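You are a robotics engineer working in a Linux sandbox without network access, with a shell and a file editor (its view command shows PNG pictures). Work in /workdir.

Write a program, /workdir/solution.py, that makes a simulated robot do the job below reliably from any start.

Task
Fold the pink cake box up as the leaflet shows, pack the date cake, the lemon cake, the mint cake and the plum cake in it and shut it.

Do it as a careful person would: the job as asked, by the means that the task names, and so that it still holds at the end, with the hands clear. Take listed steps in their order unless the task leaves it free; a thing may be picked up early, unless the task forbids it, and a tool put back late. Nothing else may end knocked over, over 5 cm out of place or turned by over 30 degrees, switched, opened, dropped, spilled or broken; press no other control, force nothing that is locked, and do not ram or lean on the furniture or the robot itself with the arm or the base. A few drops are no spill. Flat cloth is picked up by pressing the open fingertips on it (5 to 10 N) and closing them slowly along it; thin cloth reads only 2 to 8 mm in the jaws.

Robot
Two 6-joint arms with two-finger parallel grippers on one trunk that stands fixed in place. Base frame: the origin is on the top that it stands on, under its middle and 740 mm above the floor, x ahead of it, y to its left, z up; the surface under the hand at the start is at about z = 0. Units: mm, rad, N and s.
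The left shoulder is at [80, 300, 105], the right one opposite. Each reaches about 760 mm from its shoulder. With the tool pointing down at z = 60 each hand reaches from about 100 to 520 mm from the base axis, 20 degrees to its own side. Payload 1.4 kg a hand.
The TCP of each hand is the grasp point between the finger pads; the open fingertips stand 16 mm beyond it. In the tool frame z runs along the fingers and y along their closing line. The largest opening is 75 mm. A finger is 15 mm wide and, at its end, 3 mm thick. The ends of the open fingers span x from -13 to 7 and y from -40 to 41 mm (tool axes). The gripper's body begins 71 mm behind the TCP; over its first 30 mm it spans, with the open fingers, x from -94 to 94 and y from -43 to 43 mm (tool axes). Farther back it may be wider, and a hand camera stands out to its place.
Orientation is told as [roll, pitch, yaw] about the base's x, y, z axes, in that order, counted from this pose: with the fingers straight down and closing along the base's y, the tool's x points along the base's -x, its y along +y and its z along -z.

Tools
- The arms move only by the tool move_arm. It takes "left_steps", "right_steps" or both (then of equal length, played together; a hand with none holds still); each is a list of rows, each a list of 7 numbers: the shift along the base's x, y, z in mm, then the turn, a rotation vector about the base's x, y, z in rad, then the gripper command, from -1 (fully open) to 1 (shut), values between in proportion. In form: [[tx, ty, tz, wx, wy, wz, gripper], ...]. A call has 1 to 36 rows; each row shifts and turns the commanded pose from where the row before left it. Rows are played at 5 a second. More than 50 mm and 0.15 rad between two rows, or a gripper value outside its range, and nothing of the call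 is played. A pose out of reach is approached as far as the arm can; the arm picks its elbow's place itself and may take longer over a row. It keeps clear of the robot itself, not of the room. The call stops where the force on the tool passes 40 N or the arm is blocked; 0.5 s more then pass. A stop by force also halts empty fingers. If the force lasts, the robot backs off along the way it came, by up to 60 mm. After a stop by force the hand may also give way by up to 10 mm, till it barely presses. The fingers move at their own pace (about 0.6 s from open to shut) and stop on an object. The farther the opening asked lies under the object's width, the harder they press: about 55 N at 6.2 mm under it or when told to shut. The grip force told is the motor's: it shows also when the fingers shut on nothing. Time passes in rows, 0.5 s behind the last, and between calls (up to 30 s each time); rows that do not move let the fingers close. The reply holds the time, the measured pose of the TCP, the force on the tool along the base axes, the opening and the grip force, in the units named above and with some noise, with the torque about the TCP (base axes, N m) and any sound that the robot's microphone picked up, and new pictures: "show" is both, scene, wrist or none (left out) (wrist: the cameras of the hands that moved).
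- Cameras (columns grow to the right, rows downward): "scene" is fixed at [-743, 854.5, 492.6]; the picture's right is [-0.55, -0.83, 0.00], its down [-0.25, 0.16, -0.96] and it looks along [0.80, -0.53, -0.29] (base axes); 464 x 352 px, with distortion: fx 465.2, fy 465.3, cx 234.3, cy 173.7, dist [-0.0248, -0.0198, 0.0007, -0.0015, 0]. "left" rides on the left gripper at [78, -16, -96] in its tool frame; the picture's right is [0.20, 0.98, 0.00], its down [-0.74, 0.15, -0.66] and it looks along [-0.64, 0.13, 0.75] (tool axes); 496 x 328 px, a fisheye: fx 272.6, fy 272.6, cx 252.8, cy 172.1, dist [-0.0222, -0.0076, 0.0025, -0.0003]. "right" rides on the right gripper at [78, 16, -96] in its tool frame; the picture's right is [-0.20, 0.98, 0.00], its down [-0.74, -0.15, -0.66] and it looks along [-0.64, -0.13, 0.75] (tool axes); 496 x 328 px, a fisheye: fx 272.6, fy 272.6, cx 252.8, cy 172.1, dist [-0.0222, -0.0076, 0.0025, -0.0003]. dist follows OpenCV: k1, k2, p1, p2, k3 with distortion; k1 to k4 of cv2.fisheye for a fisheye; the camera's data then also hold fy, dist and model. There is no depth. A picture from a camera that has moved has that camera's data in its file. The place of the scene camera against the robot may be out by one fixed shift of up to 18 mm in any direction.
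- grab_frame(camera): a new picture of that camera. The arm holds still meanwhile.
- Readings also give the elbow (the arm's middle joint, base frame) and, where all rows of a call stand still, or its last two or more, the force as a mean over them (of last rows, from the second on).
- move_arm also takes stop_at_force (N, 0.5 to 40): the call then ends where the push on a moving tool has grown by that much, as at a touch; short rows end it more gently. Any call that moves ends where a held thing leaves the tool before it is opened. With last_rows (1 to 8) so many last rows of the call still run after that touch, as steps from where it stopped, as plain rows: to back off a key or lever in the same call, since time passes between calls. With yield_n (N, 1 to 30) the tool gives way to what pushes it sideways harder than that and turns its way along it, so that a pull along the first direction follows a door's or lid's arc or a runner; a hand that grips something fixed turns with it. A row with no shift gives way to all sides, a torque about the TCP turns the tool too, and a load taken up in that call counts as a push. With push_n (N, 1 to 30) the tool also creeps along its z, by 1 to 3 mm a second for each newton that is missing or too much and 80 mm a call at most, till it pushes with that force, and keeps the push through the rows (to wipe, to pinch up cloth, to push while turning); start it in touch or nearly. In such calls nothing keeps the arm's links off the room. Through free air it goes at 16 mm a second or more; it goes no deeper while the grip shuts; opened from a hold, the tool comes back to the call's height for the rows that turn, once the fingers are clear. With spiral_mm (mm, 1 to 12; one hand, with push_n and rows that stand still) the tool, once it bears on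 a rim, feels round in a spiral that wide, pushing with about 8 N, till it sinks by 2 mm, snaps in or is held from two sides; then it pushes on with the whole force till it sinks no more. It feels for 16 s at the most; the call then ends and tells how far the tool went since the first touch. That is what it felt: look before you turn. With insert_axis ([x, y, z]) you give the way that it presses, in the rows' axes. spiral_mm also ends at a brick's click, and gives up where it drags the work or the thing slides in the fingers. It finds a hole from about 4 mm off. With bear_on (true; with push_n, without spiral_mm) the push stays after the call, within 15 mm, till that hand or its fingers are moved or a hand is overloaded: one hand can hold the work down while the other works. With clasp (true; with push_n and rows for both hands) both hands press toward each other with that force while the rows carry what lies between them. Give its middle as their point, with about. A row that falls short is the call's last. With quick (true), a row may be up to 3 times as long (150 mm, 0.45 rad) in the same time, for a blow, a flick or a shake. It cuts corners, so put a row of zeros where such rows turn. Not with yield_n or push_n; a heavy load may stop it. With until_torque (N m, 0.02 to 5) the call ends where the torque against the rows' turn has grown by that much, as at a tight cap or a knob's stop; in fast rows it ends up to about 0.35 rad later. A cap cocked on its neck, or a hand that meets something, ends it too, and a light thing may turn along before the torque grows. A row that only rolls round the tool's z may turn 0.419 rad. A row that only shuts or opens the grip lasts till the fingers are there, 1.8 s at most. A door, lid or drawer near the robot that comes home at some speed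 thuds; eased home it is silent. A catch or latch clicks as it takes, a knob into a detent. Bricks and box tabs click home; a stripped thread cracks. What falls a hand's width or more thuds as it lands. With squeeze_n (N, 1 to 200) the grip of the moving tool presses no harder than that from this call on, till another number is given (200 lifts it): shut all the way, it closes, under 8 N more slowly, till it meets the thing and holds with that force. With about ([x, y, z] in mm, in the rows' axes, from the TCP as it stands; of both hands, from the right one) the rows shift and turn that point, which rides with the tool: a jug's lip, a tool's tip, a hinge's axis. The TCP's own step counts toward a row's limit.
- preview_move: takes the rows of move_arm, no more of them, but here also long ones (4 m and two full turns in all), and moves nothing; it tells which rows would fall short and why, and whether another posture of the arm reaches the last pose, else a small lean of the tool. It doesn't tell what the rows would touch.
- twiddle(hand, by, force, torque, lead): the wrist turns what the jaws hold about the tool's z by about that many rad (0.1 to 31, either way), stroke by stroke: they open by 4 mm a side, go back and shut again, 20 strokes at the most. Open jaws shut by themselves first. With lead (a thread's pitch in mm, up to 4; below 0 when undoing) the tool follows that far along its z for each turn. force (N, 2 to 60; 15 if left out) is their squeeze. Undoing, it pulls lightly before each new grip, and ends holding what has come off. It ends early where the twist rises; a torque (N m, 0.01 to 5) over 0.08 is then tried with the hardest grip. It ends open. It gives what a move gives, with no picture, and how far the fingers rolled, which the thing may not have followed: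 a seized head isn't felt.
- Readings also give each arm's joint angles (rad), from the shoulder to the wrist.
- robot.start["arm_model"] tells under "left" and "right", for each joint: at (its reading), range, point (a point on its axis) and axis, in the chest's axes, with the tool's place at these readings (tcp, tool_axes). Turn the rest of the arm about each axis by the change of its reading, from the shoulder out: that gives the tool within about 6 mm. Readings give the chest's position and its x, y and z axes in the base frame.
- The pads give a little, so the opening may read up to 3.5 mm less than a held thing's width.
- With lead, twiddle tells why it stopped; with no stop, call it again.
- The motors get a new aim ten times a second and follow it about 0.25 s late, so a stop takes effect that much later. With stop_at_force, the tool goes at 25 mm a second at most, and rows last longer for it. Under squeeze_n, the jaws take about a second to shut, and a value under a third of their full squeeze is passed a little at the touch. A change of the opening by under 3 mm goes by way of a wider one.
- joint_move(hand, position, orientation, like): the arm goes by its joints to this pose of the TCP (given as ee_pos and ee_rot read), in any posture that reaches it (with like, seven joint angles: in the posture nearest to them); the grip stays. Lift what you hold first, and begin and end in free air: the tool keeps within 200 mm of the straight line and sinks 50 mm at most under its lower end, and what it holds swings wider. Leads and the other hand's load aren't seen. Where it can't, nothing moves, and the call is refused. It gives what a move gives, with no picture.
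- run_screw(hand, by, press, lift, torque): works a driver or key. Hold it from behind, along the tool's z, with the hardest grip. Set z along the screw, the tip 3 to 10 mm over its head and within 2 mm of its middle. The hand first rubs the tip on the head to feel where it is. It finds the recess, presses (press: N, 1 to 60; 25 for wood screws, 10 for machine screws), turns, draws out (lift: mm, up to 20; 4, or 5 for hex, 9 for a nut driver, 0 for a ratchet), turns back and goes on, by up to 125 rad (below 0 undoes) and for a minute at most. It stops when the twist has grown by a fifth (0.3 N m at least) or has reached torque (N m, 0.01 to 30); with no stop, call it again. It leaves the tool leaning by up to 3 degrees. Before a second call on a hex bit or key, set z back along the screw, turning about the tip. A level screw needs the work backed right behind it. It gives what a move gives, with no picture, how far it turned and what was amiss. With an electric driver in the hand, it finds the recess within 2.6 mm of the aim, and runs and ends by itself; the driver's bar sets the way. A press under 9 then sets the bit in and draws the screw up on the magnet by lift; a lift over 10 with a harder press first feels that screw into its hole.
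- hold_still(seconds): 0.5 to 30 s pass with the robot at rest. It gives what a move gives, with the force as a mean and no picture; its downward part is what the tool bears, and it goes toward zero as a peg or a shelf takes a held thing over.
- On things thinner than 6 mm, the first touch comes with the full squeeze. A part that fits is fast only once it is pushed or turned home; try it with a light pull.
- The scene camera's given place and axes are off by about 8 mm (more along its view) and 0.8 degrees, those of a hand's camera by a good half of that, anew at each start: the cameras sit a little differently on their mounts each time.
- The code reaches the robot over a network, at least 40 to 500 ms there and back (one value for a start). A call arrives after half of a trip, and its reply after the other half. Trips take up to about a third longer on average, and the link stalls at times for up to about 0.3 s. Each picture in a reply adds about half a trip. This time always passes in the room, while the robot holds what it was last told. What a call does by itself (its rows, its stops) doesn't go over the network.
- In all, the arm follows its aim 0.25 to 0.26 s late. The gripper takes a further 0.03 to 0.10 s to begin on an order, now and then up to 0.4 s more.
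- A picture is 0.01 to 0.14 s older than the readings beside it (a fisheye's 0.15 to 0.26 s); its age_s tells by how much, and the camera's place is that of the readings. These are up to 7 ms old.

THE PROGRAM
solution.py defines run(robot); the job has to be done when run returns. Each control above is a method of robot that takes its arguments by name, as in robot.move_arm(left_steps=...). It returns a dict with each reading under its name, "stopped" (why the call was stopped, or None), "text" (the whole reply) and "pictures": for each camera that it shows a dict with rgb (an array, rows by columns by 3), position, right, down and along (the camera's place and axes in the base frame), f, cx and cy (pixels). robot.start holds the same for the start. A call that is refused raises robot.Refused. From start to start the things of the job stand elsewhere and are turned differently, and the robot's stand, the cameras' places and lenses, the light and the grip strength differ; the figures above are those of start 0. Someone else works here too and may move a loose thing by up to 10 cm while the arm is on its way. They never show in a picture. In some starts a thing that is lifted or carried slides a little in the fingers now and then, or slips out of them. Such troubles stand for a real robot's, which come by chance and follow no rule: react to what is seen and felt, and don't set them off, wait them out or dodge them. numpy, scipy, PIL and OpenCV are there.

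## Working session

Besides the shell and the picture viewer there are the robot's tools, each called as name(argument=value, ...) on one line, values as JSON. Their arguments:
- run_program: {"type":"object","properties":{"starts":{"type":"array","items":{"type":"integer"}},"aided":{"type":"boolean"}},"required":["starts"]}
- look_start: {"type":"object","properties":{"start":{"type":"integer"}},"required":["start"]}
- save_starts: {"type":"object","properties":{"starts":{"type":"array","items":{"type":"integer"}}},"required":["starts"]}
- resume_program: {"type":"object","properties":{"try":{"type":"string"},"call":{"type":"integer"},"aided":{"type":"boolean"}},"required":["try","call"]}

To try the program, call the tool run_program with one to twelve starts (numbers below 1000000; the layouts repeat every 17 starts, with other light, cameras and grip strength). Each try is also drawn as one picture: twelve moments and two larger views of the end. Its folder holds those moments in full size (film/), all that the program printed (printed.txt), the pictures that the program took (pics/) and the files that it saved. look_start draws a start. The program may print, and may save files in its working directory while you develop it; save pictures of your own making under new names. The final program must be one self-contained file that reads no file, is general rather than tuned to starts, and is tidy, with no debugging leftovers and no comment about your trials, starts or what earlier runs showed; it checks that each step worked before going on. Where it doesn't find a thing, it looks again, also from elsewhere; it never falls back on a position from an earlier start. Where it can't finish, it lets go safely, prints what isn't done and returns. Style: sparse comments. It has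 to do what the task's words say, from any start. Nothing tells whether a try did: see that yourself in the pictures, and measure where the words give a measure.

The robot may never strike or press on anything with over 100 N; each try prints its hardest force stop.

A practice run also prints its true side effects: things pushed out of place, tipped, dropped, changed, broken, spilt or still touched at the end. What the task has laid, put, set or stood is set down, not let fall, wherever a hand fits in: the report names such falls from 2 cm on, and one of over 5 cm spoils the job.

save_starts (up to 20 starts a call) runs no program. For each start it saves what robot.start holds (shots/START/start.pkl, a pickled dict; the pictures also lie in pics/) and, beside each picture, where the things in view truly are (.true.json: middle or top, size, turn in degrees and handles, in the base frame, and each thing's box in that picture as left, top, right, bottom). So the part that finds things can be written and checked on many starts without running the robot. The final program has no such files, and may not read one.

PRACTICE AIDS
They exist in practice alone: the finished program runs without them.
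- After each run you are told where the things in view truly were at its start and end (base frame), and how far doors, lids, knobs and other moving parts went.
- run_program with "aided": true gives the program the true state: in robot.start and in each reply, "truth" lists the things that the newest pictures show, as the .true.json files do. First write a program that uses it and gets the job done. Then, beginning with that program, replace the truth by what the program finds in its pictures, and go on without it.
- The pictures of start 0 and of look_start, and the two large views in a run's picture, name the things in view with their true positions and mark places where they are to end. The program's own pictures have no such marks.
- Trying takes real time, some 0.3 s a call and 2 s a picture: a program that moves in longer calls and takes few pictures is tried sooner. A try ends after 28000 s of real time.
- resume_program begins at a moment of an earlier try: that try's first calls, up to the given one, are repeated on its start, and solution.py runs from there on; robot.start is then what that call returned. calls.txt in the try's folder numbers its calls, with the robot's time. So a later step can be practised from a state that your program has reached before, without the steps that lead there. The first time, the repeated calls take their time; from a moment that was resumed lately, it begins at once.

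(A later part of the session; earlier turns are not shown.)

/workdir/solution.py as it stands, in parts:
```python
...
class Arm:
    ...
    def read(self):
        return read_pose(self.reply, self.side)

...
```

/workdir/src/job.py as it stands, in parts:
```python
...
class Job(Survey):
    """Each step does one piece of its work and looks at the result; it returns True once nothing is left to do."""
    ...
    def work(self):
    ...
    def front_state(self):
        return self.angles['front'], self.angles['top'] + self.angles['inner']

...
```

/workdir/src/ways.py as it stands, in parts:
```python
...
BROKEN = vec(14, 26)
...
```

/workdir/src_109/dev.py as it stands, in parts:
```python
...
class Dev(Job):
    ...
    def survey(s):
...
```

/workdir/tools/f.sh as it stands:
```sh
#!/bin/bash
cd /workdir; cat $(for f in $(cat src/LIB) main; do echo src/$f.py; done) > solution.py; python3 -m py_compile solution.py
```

```bash
cd /workdir && cat > src/t4.py <<'E'

_real = Job.roll_front
def _first(d):
    Job.roll_front = _real
    BROKEN[0] = -9 if d.front_state()[0] < 7 else 20
    print('TEST', d.front_state(), BROKEN)
    try:
        _real(d)
    finally:
        BROKEN[0] = 14
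Job.roll_front = _first

def main(d):
    d.survey()
    del d.steps[7:]
    d.work()
    print('END front done')
E
tools/b.sh t4; grep -n "^class" src/dev.py
```

```text
8:class Spy:
39:class Dev(Job):
```

run_program(starts=[385,371], aided=true)

```text
start 385: the program ran to its end; ended at 622 s after 207 calls; force stops 0; side effects: cake box is still touched; picture: runs/141_start385/film.png
truly, at the start (base frame, mm): pink cake box middle [267.0, 225.0, 2.0], turned 101.0 degrees; date cake middle [712.0, 123.0, 20.0], turned 78.0 degrees; pink cake box inside top [265.0, 225.0, 3.0], turned 101.0 degrees; lemon cake middle [737.0, 210.0, 20.0], turned 74.0 degrees; mint cake middle [650.0, 235.0, 20.0], turned 78.0 degrees; plum cake middle [625.0, 149.0, 20.0], turned 66.0 degrees; pink cake box wall top middle [402.0, 251.0, 2.0], turned to -0.0 degrees (shut 90.0, open 0.0); pink cake box inner wall middle [429.0, 256.0, 2.0], turned to 0.0 degrees (shut 90.0, open 0.0); pink cake box front wall middle [375.0, 246.0, 2.0], turned to -0.0 degrees (shut 90.0, open 0.0); pink cake box right front ear middle [357.0, 350.0, 2.0], turned to -0.0 degrees (shut 90.0, open 0.0); pink cake box left front ear middle [397.0, 143.0, 2.0], turned to -0.0 degrees (shut 90.0, open 0.0); pink cake box right side middle [247.0, 329.0, 2.0], turned to 0.0 degrees (shut 90.0, open 0.0); cake box leaflet middle [533.0, -152.0, 133.0], turned -170.0 degrees; pink cake box left side middle [286.0, 122.0, 2.0], turned to 0.0 degrees (shut 90.0, open 0.0); pink cake box back wall middle [158.0, 205.0, 2.0], turned to -0.0 degrees (shut 90.0, open 0.0); pink cake box right back ear middle [139.0, 308.0, 2.0], turned to 0.0 degrees (shut 90.0, open 0.0)
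truly, at the end (base frame, mm): pink cake box middle [246.0, 84.0, 2.0], turned 109.0 degrees; date cake middle [712.0, 123.0, 20.0], turned 78.0 degrees; pink cake box inside top [244.0, 83.0, 3.0], turned 109.0 degrees; lemon cake middle [737.0, 210.0, 20.0], turned 74.0 degrees; mint cake middle [650.0, 235.0, 20.0], turned 78.0 degrees; plum cake middle [625.0, 149.0, 20.0], turned 66.0 degrees; pink cake box left back ear middle [187.0, 6.0, 26.0], turned to 95.6 degrees (shut 90.0, open 0.0); pink cake box left side middle [272.0, 6.0, 26.0], turned to 89.2 degrees (shut 90.0, open 0.0); pink cake box back wall middle [141.0, 48.0, 2.0], turned to 0.1 degrees (shut 90.0, open 0.0); pink cake box right front ear middle [307.0, 161.0, 26.0], turned to 89.6 degrees (shut 90.0, open 0.0); pink cake box wall top middle [324.0, 111.0, 50.0], turned to 90.4 degrees (shut 90.0, open 0.0); pink cake box right back ear middle [151.0, 109.0, 26.0], turned to 94.8 degrees (shut 90.0, open 0.0); pink cake box inner wall middle [321.0, 110.0, 26.0], turned to 88.8 degrees (shut 90.0, open 0.0); pink cake box front wall middle [328.0, 112.0, 26.0], turned to 89.4 degrees (shut 90.0, open 0.0); pink cake box right side middle [219.0, 161.0, 26.0], turned to 89.2 degrees (shut 90.0, open 0.0); pink cake box left front ear middle [342.0, 61.0, 26.0], turned to 89.6 degrees (shut 90.0, open 0.0)
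truly, parts that move: pink cake box wall top turns from 90 (shut) to 0 (open) degrees: -0 at the start, -0.1 to 98.2 on the way, 90.4 at the end; pink cake box inner wall turns from 90 (shut) to 0 (open) degrees: 0 at the start, -0.8 to 107.5 on the way, 88.8 at the end; pink cake box front wall turns from 90 (shut) to 0 (open) degrees: -0 at the start, -9.4 to 91.1 on the way, 89.4 at the end; pink cake box right front ear turns from 90 (shut) to 0 (open) degrees: -0 at the start, -3.2 to 124.8 on the way, 89.6 at the end; pink cake box left front ear turns from 90 (shut) to 0 (open) degrees: -0 at the start, -0.3 to 124 on the way, 89.6 at the end; pink cake box right side turns from 90 (shut) to 0 (open) degrees: 0 at the start, 0 to 136.1 on the way, 89.2 at the end; pink cake box left side turns from 90 (shut) to 0 (open) degrees: 0 at the start, 0 to 134.3 on the way, 89.2 at the end; pink cake box back wall turns from 90 (shut) to 0 (open) degrees: -0 at the start, -0.6 to 2.4 on the way, 0.1 at the end

start 371: the program ran to its end; ended at 533 s after 179 calls; force stops 0; side effects: cake box is still touched; picture: runs/141_start371/film.png
truly, at the start (base frame, mm): pink cake box middle [296.0, 135.0, 2.0], turned 127.0 degrees; date cake middle [734.0, 243.0, 20.0], turned 161.0 degrees; pink cake box inside top [294.0, 134.0, 3.0], turned 127.0 degrees; lemon cake middle [651.0, 278.0, 20.0], turned 157.0 degrees; mint cake middle [616.0, 195.0, 20.0], turned 161.0 degrees; plum cake middle [699.0, 160.0, 20.0], turned 149.0 degrees; pink cake box inner wall middle [428.0, 234.0, 2.0], turned to 0.0 degrees (shut 90.0, open 0.0); pink cake box right front ear middle [322.0, 287.0, 2.0], turned to -0.0 degrees (shut 90.0, open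 0.0); pink cake box wall top middle [406.0, 218.0, 2.0], turned to -0.0 degrees (shut 90.0, open 0.0); pink cake box front wall middle [384.0, 202.0, 2.0], turned to -0.0 degrees (shut 90.0, open 0.0); pink cake box right side middle [232.0, 220.0, 2.0], turned to 0.0 degrees (shut 90.0, open 0.0); pink cake box left front ear middle [449.0, 118.0, 2.0], turned to -0.0 degrees (shut 90.0, open 0.0); cake box leaflet middle [608.0, -163.0, 133.0], turned -170.0 degrees; pink cake box left side middle [359.0, 51.0, 2.0], turned to 0.0 degrees (shut 90.0, open 0.0); cake board middle [675.0, 219.0, 5.0], turned 157.0 degrees; pink cake box right back ear middle [144.0, 153.0, 2.0], turned to 0.0 degrees (shut 90.0, open 0.0)
truly, at the end (base frame, mm): pink cake box middle [302.0, 138.0, 1.0], turned 126.0 degrees; date cake middle [734.0, 243.0, 20.0], turned 161.0 degrees; pink cake box inside top [301.0, 137.0, 3.0], turned 126.0 degrees; lemon cake middle [651.0, 278.0, 20.0], turned 157.0 degrees; mint cake middle [616.0, 195.0, 20.0], turned 161.0 degrees; plum cake middle [699.0, 160.0, 20.0], turned 149.0 degrees; pink cake box wall top middle [369.0, 188.0, 49.0], turned to 91.3 degrees (shut 90.0, open 0.0); pink cake box back wall middle [213.0, 72.0, 2.0], turned to 0.2 degrees (shut 90.0, open 0.0); pink cake box right back ear middle [205.0, 134.0, 26.0], turned to 95.7 degrees (shut 90.0, open 0.0); pink cake box left back ear middle [270.0, 46.0, 26.0], turned to 95.0 degrees (shut 90.0, open 0.0); pink cake box inner wall middle [366.0, 185.0, 26.0], turned to 87.9 degrees (shut 90.0, open 0.0); pink cake box front wall middle [372.0, 190.0, 26.0], turned to 89.4 degrees (shut 90.0, open 0.0); pink cake box right front ear middle [338.0, 230.0, 26.0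], turned to 89.6 degrees (shut 90.0, open 0.0); pink cake box right side middle [253.0, 204.0, 26.0], turned to 89.3 degrees (shut 90.0, open 0.0); pink cake box left side middle [351.0, 72.0, 26.0], turned to 89.3 degrees (shut 90.0, open 0.0); pink cake box lid middle [128.0, 9.0, 2.0], turned to -0.2 degrees (shut 90.0, open 0.0)
truly, parts that move: pink cake box inner wall turns from 90 (shut) to 0 (open) degrees: 0 at the start, 0 to 106.4 on the way, 87.9 at the end; pink cake box right front ear turns from 90 (shut) to 0 (open) degrees: -0 at the start, -1.3 to 124.6 on the way, 89.6 at the end; pink cake box wall top turns from 90 (shut) to 0 (open) degrees: -0 at the start, -0.5 to 98.1 on the way, 91.3 at the end; pink cake box front wall turns from 90 (shut) to 0 (open) degrees: -0 at the start, -3.4 to 91.1 on the way, 89.4 at the end; pink cake box right side turns from 90 (shut) to 0 (open) degrees: 0 at the start, 0 to 134.9 on the way, 89.3 at the end; pink cake box left front ear turns from 90 (shut) to 0 (open) degrees: -0 at the start, -1.8 to 124.6 on the way, 89.6 at the end; pink cake box left side turns from 90 (shut) to 0 (open) degrees: 0 at the start, 0 to 135.2 on the way, 89.3 at the end; pink cake box right back ear turns from 90 (shut) to 0 (open) degrees: 0 at the start, -1.3 to 162.7 on the way, 95.7 at the end
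```

```bash
cd /workdir; for s in 385 371; do echo "== $s"; grep -B4 -A75 TEST runs/141_start$s/printed.txt | cut -c1-190; done
```

```text
== 385
DONE fold_ear bear- #166 t501 cpu72 {'fear+': 68, 'fear-': 65, 'side+': 80, 'side-': 80, 'bear+': 95, 'bear-': 96}
  plan pry 0s (242,83,19) left z[ 0.3  0.1 -1. ] x[-1.   0.  -0.3] 10 16 hold [-18.   0.]
   #171 see l 0.85 h0.4 (244,83,19) d(-1,1,-0.1)
   #176 see l 0.76 h0.5 (244,83,19) d(-1,1,0.4) front 12(-1~1) top 36(-1~2)
TEST (np.float64(10.765663227504332), np.float64(34.710448858567766)) [20. 26.]
  plan roll_front 0s (242,84,19) left 0 -15 17 hold [-28. -26.]
   #182 see l 0.81 h0.4 (244,83,19) d(-2,-1,0.2)
   #184 ins (244,83,19) front 37 top 36 inner 1 fear+ 72 fear- 72 miss [1. 1. 0.] F [-1.  2.  1.] o40
   #185 see l 0.75 h0.6 (244,83,19) d(-2,-1,0.3) front 37(-6~2) top 36(+7~2) side+ 72(+7~2)
   #188 ins (244,83,19) front 88 top 72 inner 9 fear+ 110 fear- 110 miss [-5.  1.  7.] F [  4.  -0. -10.] o37
   #191 ins (245,83,19) front 91 top 88 inner 14 fear+ 105 fear- 105 miss [-0. -2. 13.] F [ -1.   1. -16.] o34
   #193 ins (245,83,19) front 88 top 90 inner 9 fear+ 96 fear- 96 miss [-2.  0. -5.] F [ 2. -1. -3.] o52
   #195 ins (245,83,19) front 90 top 98 inner 35 fear+ 90 fear- 90 miss [ -4.   6. -12.] F [ 0.  1. -3.] o39
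   #197 ins (245,83,19) front 90 top 97 inner 56 fear+ 90 fear- 90 miss [-4.  7. -2.] F [ 0. -0. -9.] o30
   #199 ins (245,84,19) front 90 top 73 inner 108 fear+ 90 fear- 90 miss [ 2.  8. -9.] F [-1. -1.  6.] o8
   #200 heard: click, click
   #201 ins (245,84,19) front 90 top 81 inner 98 fear+ 90 fear- 90 miss [11.  6. -0.] F [-2. -4. -5.] o30
   #204 ins (245,84,19) front 89 top 90 inner 89 fear+ 90 fear- 90 miss [-2. -1. -1.] F [ 1. -1.  1.] o6
   #205 see l 0.73 h1.3 (245,84,19) d(1,5,-0.2) front 89(+3~3) side+ 89(-8~3) side- 89(-9~6)
   #207 see l 0.75 h0.3 (246,84,19) d(-3,-1,0.1) front 89(+1~1)
 again fold_front front #207 t621 cpu76 
DONE fold_front front #207 t621 cpu76 {'bear+': 95, 'bear-': 96}
END front done
                                                                                                                                                                                              
== 371
DONE fold_ear bear- #141 t415 cpu39 {'fear+': 65, 'side+': 79, 'fear-': 66, 'side-': 80, 'bear+': 96, 'bear-': 95}
  plan pry 0s (299,137,37) left z[ 0.3  0.1 -1. ] x[-1.   0.  -0.3] 10 19 hold [-18.  -0.]
   #146 see l 0.85 h0.3 (300,136,37) d(1,2,-0.4)
   #151 see l 0.79 h0.5 (300,137,37) d(0,-1,0.0) front 16(-0~1) top 35(-1~2)
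TEST (np.float64(15.92977054844105), np.float64(33.702325655041136)) [20. 26.]
  plan roll_front 0s (301,136,37) left 0 -15 13 hold [-57.  -0.]
   #156 see l 0.76 h0.4 (301,137,37) d(-0,-2,-0.2)
   #158 ins (301,137,37) front 33 top 35 inner 2 fear+ 72 fear- 72 miss [ 2.  0. -0.] F [ 0. -1.  2.] o40
   #159 see l 0.85 h0.6 (301,137,37) d(-1,-2,-0.2) front 33(-3~2) top 35(+3~2) side+ 72(+7~2)
   #162 ins (301,137,37) front 86 top 73 inner 11 fear+ 109 fear- 109 miss [-6. -1.  7.] F [  3.  -1. -10.] o37
   #165 ins (301,138,37) front 91 top 89 inner 12 fear+ 105 fear- 105 miss [-1. -3. 14.] F [ -1.   0. -19.] o35
   #167 ins (301,138,37) front 88 top 90 inner 8 fear+ 97 fear- 96 miss [-1. -2. -4.] F [ 2. -0. -2.] o52
   #169 ins (301,138,37) front 90 top 98 inner 38 fear+ 90 fear- 90 miss [ -4.   6. -15.] F [-1.  2. -4.] o39
   #171 ins (301,138,37) front 90 top 97 inner 57 fear+ 90 fear- 90 miss [-4.  7. -2.] F [ -0.   0. -10.] o30
   #173 ins (302,138,37) front 90 top 74 inner 106 fear+ 90 fear- 90 miss [ 2.  7. -8.] F [ 1. -2.  5.] o9
   #174 heard: click, click
   #175 ins (302,138,36) front 90 top 80 inner 100 fear+ 90 fear- 90 miss [12.  6. -1.] F [-3.  0. -8.] o30
   #178 ins (302,138,36) front 89 top 91 inner 88 fear+ 90 fear- 90 miss [-2. -2. -3.] F [-1.  0.  1.] o6
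   #179 see l 0.78 h0.6 (302,138,36) d(3,-0,0.1) front 89(+4~2) top 91(-9~6) side+ 89(-9~2)
 again fold_front front #179 t531 cpu42 
DONE fold_front front #179 t531 cpu42 {'bear+': 96, 'bear-': 95}
END front done
                                                                                                                                                                                              
```

```bash
cd /workdir && tools/f.sh && diff /tmp/solution_139.py solution.py; python3 tools/unused.py; grep -n "open(\|pickle\|truth\|print(" solution.py | cut -c1-120; cat > /tmp/ck.py <<'E'
import glob,cv2,numpy as np,os
def load(f):
    im=cv2.imread(f).astype(float); im=cv2.resize(np.clip(im*150/np.percentile(im.max(-1),70),0,255).astype(np.uint8),(248,164))
    cv2.putText(im,f.split('start')[1][:3]+' '+os.path.basename(f)[:-4],(3,158),0,.45,(0,255,255),1); return im
def cakey(f):
    h=cv2.cvtColor(load(f)[:140],cv2.COLOR_BGR2HSV)
    m=lambda a,b:((h[...,0]>=a)&(h[...,0]<=b)&(h[...,1]>80)&(h[...,2]>50)).sum()
    return min(m(45,85),m(125,155))
rows=[]
for s in 391,376,377,378,380,382,384,389,390:
    F=sorted(f for f in glob.glob(f'runs/139_start{s}/pics/*.png') if 'scene' not in f)[-26:]
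    good=[f for f in F if cakey(f)>60]
    pick=[good[0 if len(good)<5 else -5],good[max(-3,-len(good))],good[-1]] if good else F[:3]
    rows.append(np.hstack([load(f) for f in pick+F[-3:]]))
cv2.imwrite('view/a.png',np.vstack(rows))
E
python3 /tmp/ck.py
```

```text
1370c1370
< BROKEN = vec(9, 26)
---
> BROKEN = vec(14, 26)
2272a2273
>             self.check_doubled(arm)
2281a2283,2291
> 
>     def check_doubled(self, arm):
>         """Jaws that have shut on one layer of card let the wall spring back."""
>         if arm.opening < 2 * CARD:
>             self.pinches = 0
>             self.retreat(arm, WIDE, 115)
>             for part, sprung in ('front', 47), ('top', 28), ('inner', 0):
>                 self.belief.expect(part, sprung, 15)
>             raise Trouble('the inner wall has not rolled over')
unused ['_', '__getitem__', 'run']
undefined set()
fold_back {'name'}
shut {'name'}
2565 lines, longest 179 over 150: 16
2081:                print(f'Not done: {what} ({trouble}).')
2564:        print(f"Not done: {', '.join(dict.fromkeys(what for what, _, _ in job.steps))} ({trouble}).")
```

View /workdir/view/a.png

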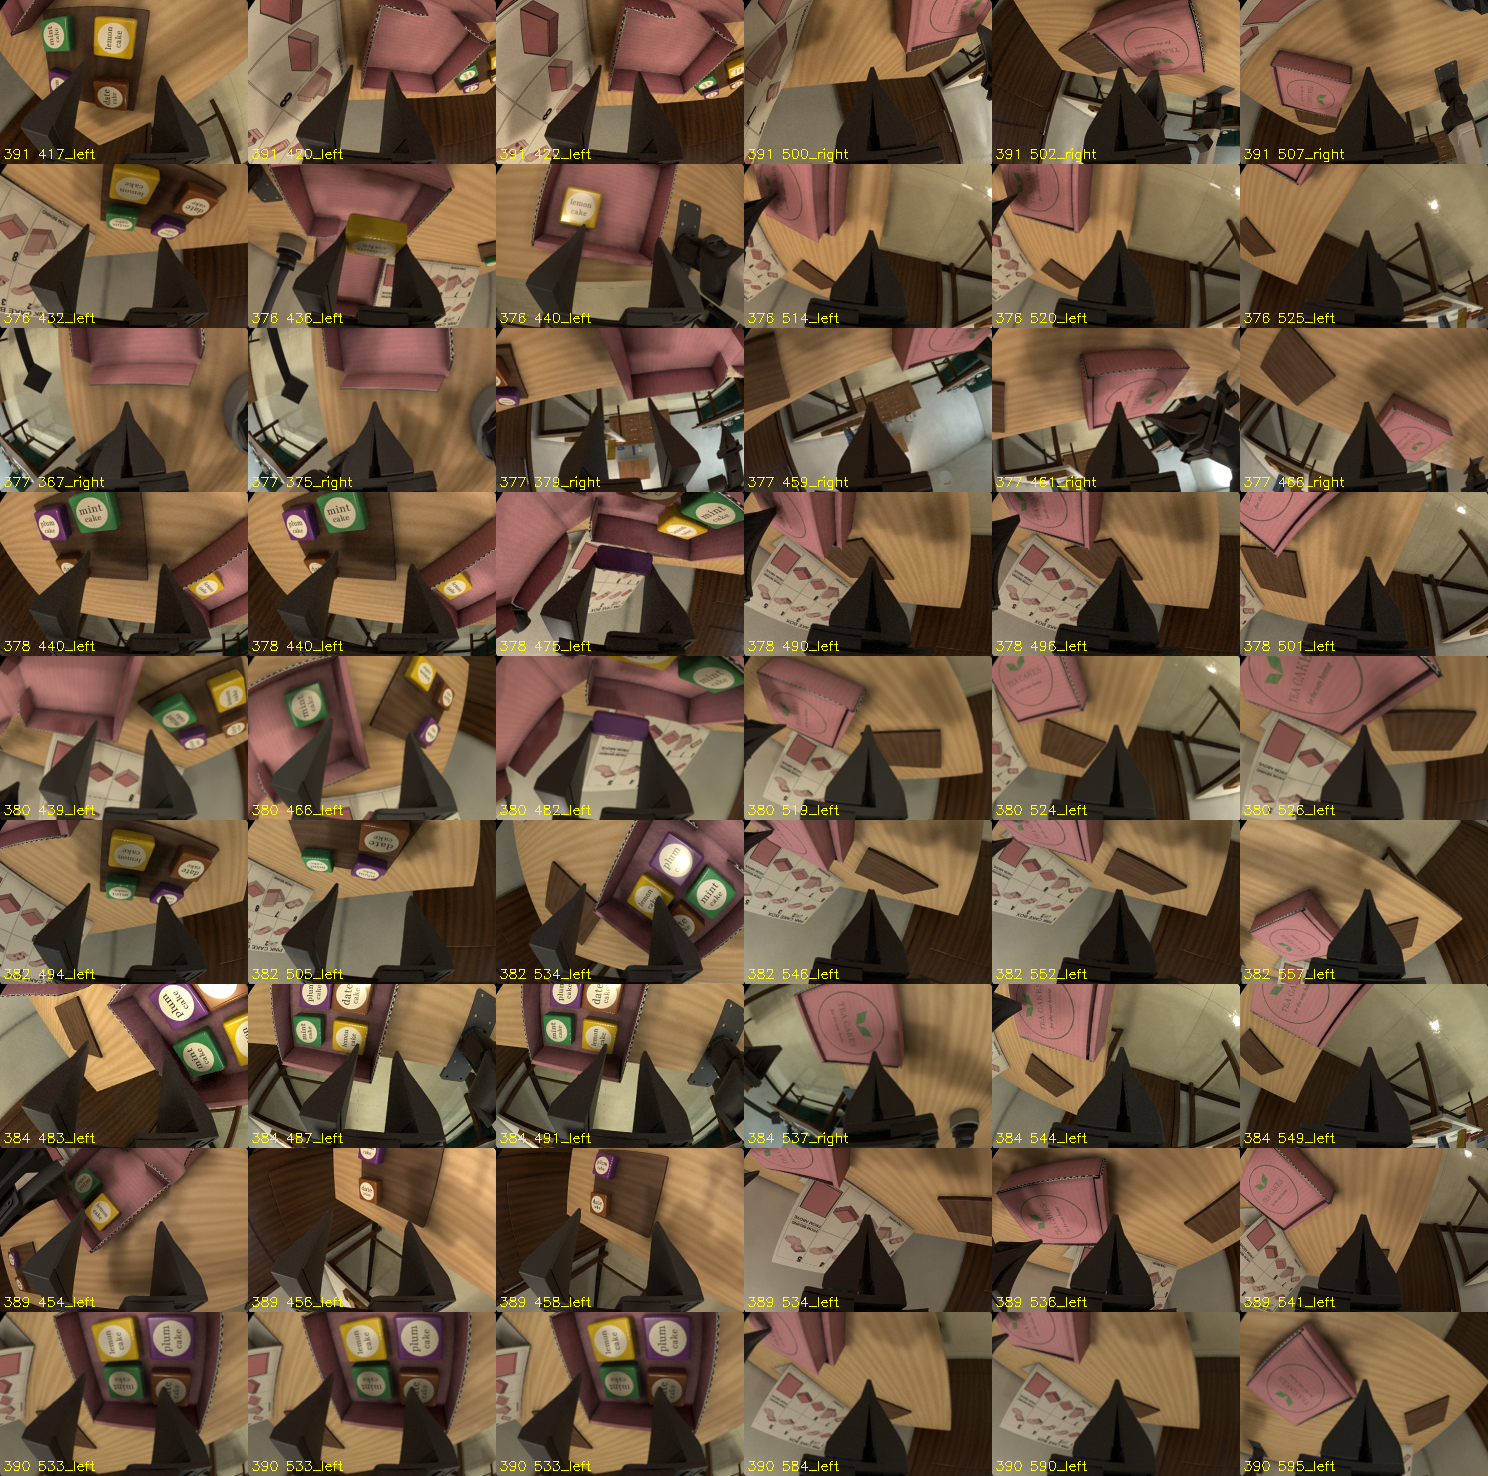

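```bash
cd /workdir && python3 - <<'E'
exec(open('/tmp/ck.py').read().split('def cakey')[0])
rows=[]
for s in 391,376,377,378,380,389:
    F=sorted(f for f in glob.glob(f'runs/139_start{s}/pics/*.png') if 'scene' not in f)
    F=F[-13:-5] if s!=389 else F[-17:-9]
    rows.append(np.hstack([cv2.resize(load(f),(200,132)) for f in F]))
cv2.imwrite('view/a.png',np.vstack(rows))
E
cp solution.py /tmp/solution_final.py; tail -3 solution.py
```

```text
        if job.room:
            job.withdraw()
        print(f"Not done: {', '.join(dict.fromkeys(what for what, _, _ in job.steps))} ({trouble}).")
```

View /workdir/view/a.png

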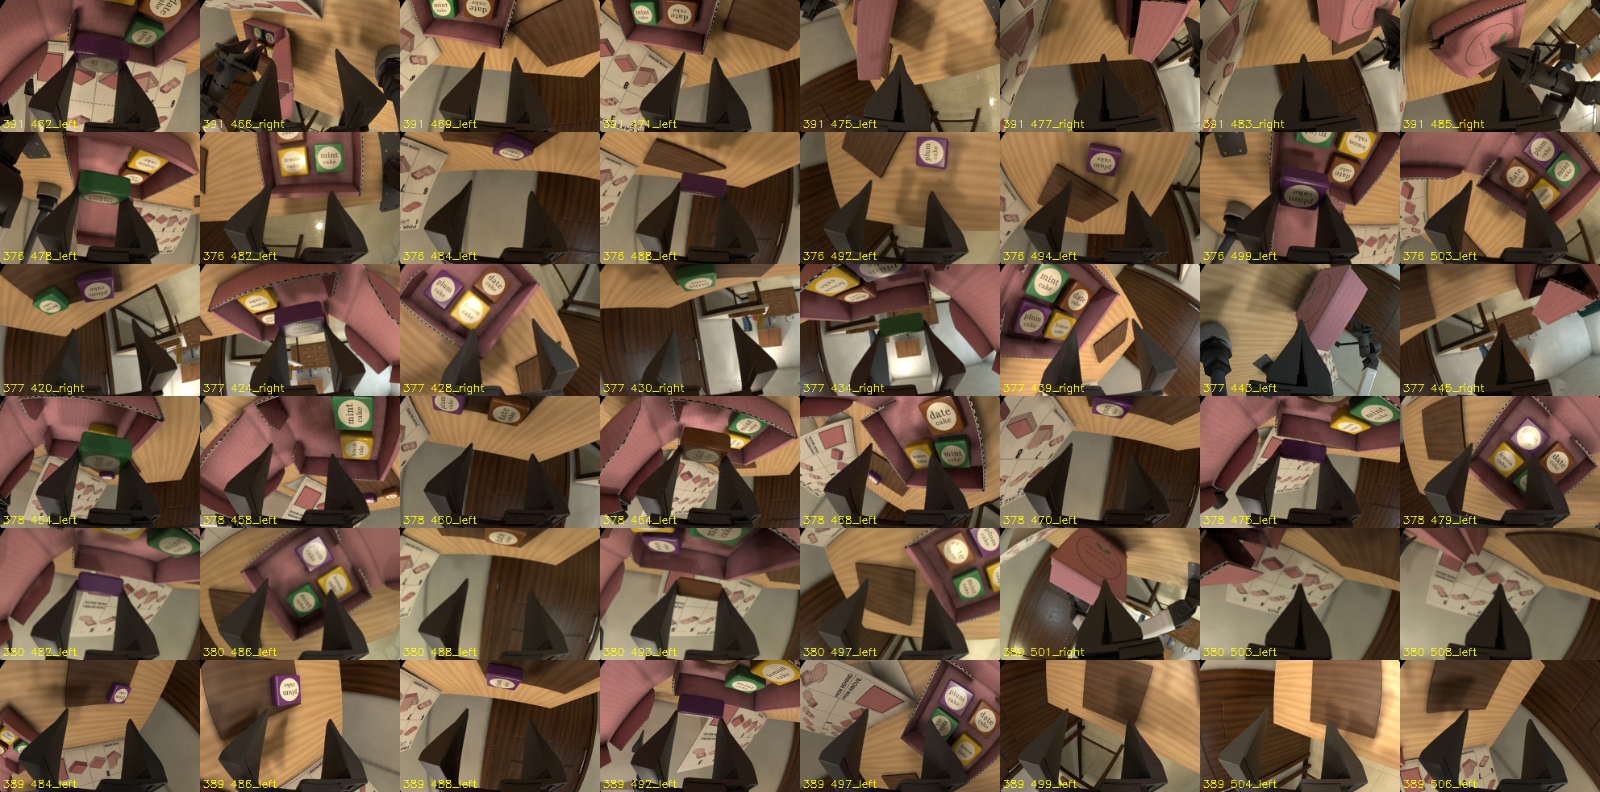

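run_program(starts=[402,405])

```text
start 402: the program ran to its end; ended at 1239 s after 432 calls; force stops 0; side effects: none; picture: runs/142_start402/film.png
truly, at the start (base frame, mm): pink cake box middle [267.0, 225.0, 2.0], turned 101.0 degrees; date cake middle [712.0, 123.0, 20.0], turned 78.0 degrees; pink cake box inside top [265.0, 225.0, 3.0], turned 101.0 degrees; lemon cake middle [737.0, 210.0, 20.0], turned 74.0 degrees; mint cake middle [650.0, 235.0, 20.0], turned 78.0 degrees; plum cake middle [625.0, 149.0, 20.0], turned 66.0 degrees; pink cake box wall top middle [402.0, 251.0, 2.0], turned to -0.0 degrees (shut 90.0, open 0.0); pink cake box inner wall middle [429.0, 256.0, 2.0], turned to 0.0 degrees (shut 90.0, open 0.0); pink cake box front wall middle [375.0, 246.0, 2.0], turned to -0.0 degrees (shut 90.0, open 0.0); pink cake box right front ear middle [357.0, 350.0, 2.0], turned to -0.0 degrees (shut 90.0, open 0.0); pink cake box left front ear middle [397.0, 143.0, 2.0], turned to -0.0 degrees (shut 90.0, open 0.0); pink cake box right side middle [247.0, 329.0, 2.0], turned to 0.0 degrees (shut 90.0, open 0.0); cake box leaflet middle [533.0, -152.0, 133.0], turned -170.0 degrees; pink cake box left side middle [286.0, 122.0, 2.0], turned to 0.0 degrees (shut 90.0, open 0.0); pink cake box back wall middle [158.0, 205.0, 2.0], turned to -0.0 degrees (shut 90.0, open 0.0); pink cake box right back ear middle [139.0, 308.0, 2.0], turned to 0.0 degrees (shut 90.0, open 0.0)
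truly, at the end (base frame, mm): pink cake box middle [411.0, 28.0, 2.0], turned 109.0 degrees; pink cake box inside top [410.0, 27.0, 3.0], turned 109.0 degrees; pink cake box back wall middle [329.0, -1.0, 26.0], turned to 87.5 degrees (shut 90.0, open 0.0); pink cake box left back ear middle [351.0, -51.0, 26.0], turned to 90.0 degrees (shut 90.0, open 0.0); pink cake box right lid wing middle [383.0, 98.0, 30.0], turned to 94.8 degrees (shut 90.0, open 0.0); pink cake box right side middle [385.0, 105.0, 26.0], turned to 89.5 degrees (shut 90.0, open 0.0); pink cake box lid middle [405.0, 25.0, 49.0], turned to 93.1 degrees (shut 90.0, open 0.0); pink cake box wall top middle [490.0, 55.0, 50.0], turned to 87.8 degrees (shut 90.0, open 0.0); pink cake box lid flap middle [482.0, 52.0, 28.0], turned to 86.6 degrees (shut 90.0, open 0.0); pink cake box left lid wing middle [432.0, -45.0, 30.0], turned to 93.2 degrees (shut 90.0, open 0.0); pink cake box inner wall middle [487.0, 54.0, 26.0], turned to 91.4 degrees (shut 90.0, open 0.0); pink cake box front wall middle [493.0, 56.0, 26.0], turned to 89.4 degrees (shut 90.0, open 0.0); pink cake box left side middle [438.0, -49.0, 26.0], turned to 89.5 degrees (shut 90.0, open 0.0); pink cake box left front ear middle [507.0, 6.0, 26.0], turned to 89.6 degrees (shut 90.0, open 0.0); cake box leaflet middle [533.0, -154.0, 133.0], turned -169.0 degrees; cake board middle [681.0, 179.0, 5.0], turned 74.0 degrees
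truly, parts that move: pink cake box wall top turns from 90 (shut) to 0 (open) degrees: -0 at the start, -0.5 to 98.2 on the way, 87.8 at the end; pink cake box inner wall turns from 90 (shut) to 0 (open) degrees: 0 at the start, -0.9 to 106.6 on the way, 91.4 at the end; pink cake box front wall turns from 90 (shut) to 0 (open) degrees: -0 at the start, -1.7 to 90.5 on the way, 89.4 at the end; pink cake box right front ear turns from 90 (shut) to 0 (open) degrees: -0 at the start, -26.1 to 125.3 on the way, 89.6 at the end; pink cake box left front ear turns from 90 (shut) to 0 (open) degrees: -0 at the start, -3.2 to 124.3 on the way, 89.6 at the end; pink cake box right side turns from 90 (shut) to 0 (open) degrees: 0 at the start, 0 to 145.5 on the way, 89.5 at the end; pink cake box left side turns from 90 (shut) to 0 (open) degrees: 0 at the start, 0 to 136 on the way, 89.5 at the end; pink cake box back wall turns from 90 (shut) to 0 (open) degrees: -0 at the start, -1.3 to 90.6 on the way, 87.5 at the end

start 405: the program ran to its end; ended at 1157 s after 421 calls; force stops 0; side effects: none; picture: runs/142_start405/film.png
truly, at the start (base frame, mm): pink cake box middle [296.0, 135.0, 2.0], turned 127.0 degrees; date cake middle [734.0, 243.0, 20.0], turned 161.0 degrees; pink cake box inside top [294.0, 134.0, 3.0], turned 127.0 degrees; lemon cake middle [651.0, 278.0, 20.0], turned 157.0 degrees; mint cake middle [616.0, 195.0, 20.0], turned 161.0 degrees; plum cake middle [699.0, 160.0, 20.0], turned 149.0 degrees; pink cake box inner wall middle [428.0, 234.0, 2.0], turned to 0.0 degrees (shut 90.0, open 0.0); pink cake box right front ear middle [322.0, 287.0, 2.0], turned to -0.0 degrees (shut 90.0, open 0.0); pink cake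 box wall top middle [406.0, 218.0, 2.0], turned to -0.0 degrees (shut 90.0, open 0.0); pink cake box front wall middle [384.0, 202.0, 2.0], turned to -0.0 degrees (shut 90.0, open 0.0); pink cake box right side middle [232.0, 220.0, 2.0], turned to 0.0 degrees (shut 90.0, open 0.0); pink cake box left front ear middle [449.0, 118.0, 2.0], turned to -0.0 degrees (shut 90.0, open 0.0); cake box leaflet middle [608.0, -163.0, 133.0], turned -170.0 degrees; pink cake box left side middle [359.0, 51.0, 2.0], turned to 0.0 degrees (shut 90.0, open 0.0); cake board middle [675.0, 219.0, 5.0], turned 157.0 degrees; pink cake box right back ear middle [144.0, 153.0, 2.0], turned to 0.0 degrees (shut 90.0, open 0.0)
truly, at the end (base frame, mm): pink cake box inside top [379.0, 147.0, 3.0], turned 136.0 degrees; pink cake box wall top middle [438.0, 209.0, 50.0], turned to 89.8 degrees (shut 90.0, open 0.0); pink cake box front wall middle [440.0, 211.0, 26.0], turned to 89.4 degrees (shut 90.0, open 0.0); pink cake box inner wall middle [435.0, 206.0, 26.0], turned to 89.3 degrees (shut 90.0, open 0.0); pink cake box lid flap middle [432.0, 203.0, 23.0], turned to 86.2 degrees (shut 90.0, open 0.0); pink cake box right side middle [321.0, 205.0, 26.0], turned to 89.5 degrees (shut 90.0, open 0.0); pink cake box right lid wing middle [324.0, 197.0, 28.0], turned to 99.0 degrees (shut 90.0, open 0.0); pink cake box back wall middle [320.0, 85.0, 26.0], turned to 88.6 degrees (shut 90.0, open 0.0); pink cake box lid middle [376.0, 144.0, 46.0], turned to 93.7 degrees (shut 90.0, open 0.0); pink cake box left lid wing middle [433.0, 93.0, 28.0], turned to 90.8 degrees (shut 90.0, open 0.0); pink cake box left side middle [439.0, 92.0, 26.0], turned to 89.5 degrees (shut 90.0,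 open 0.0); cake board middle [675.0, 219.0, 5.0], turned 157.0 degrees; cake box leaflet middle [602.0, -153.0, 133.0], turned -172.0 degrees
truly, parts that move: pink cake box inner wall turns from 90 (shut) to 0 (open) degrees: 0 at the start, 0 to 111.3 on the way, 89.3 at the end; pink cake box right front ear turns from 90 (shut) to 0 (open) degrees: -0 at the start, -14.9 to 124.9 on the way, 89.6 at the end; pink cake box wall top turns from 90 (shut) to 0 (open) degrees: -0 at the start, -0 to 98.2 on the way, 89.8 at the end; pink cake box front wall turns from 90 (shut) to 0 (open) degrees: -0 at the start, -5 to 90.5 on the way, 89.4 at the end; pink cake box right side turns from 90 (shut) to 0 (open) degrees: 0 at the start, 0 to 141.7 on the way, 89.5 at the end; pink cake box left front ear turns from 90 (shut) to 0 (open) degrees: -0 at the start, -5.1 to 124.9 on the way, 89.6 at the end; pink cake box left side turns from 90 (shut) to 0 (open) degrees: 0 at the start, 0 to 137 on the way, 89.5 at the end; pink cake box right back ear turns from 90 (shut) to 0 (open) degrees: 0 at the start, -14.9 to 162.7 on the way, 89.5 at the end
```

```bash
cd /workdir && cmp solution.py /tmp/solution_final.py && cmp solution.py runs/142_start402/solution.py && echo same; cat runs/142_start*/printed.txt; python3 - <<'E'
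exec(open('/tmp/ck.py').read().split('def cakey')[0])
rows=[]
for d,a in ('142_start402',-16),('142_start405',-16),('139_start391',-20):
    F=sorted(f for f in glob.glob(f'runs/{d}/pics/*.png') if 'scene' not in f)[a:]
    for k in (0,8) if a==-16 else (0,):
        rows.append(np.hstack([cv2.resize(load(f),(200,132)) for f in F[k:k+8]]))
cv2.imwrite('view/a.png',np.vstack(rows))
E
```

```text
same
```

View /workdir/view/a.png

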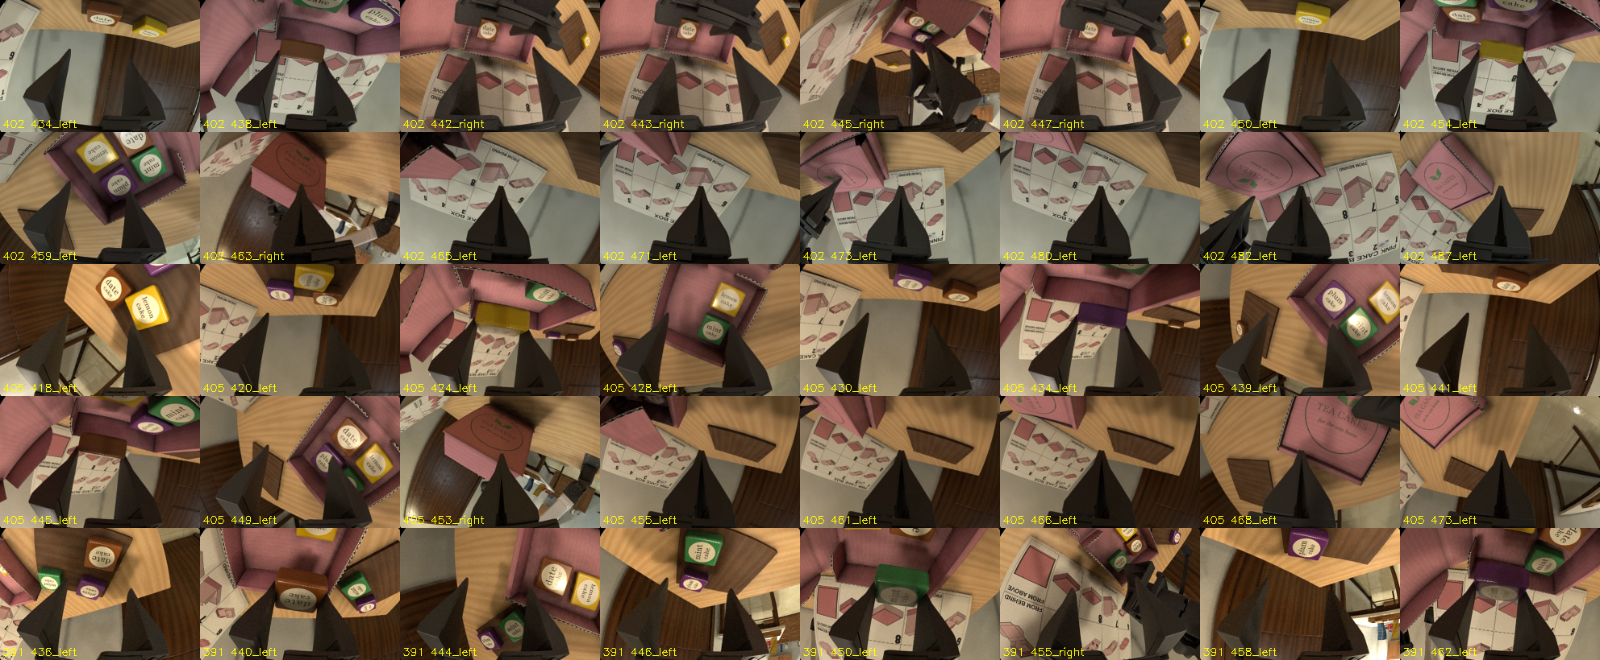

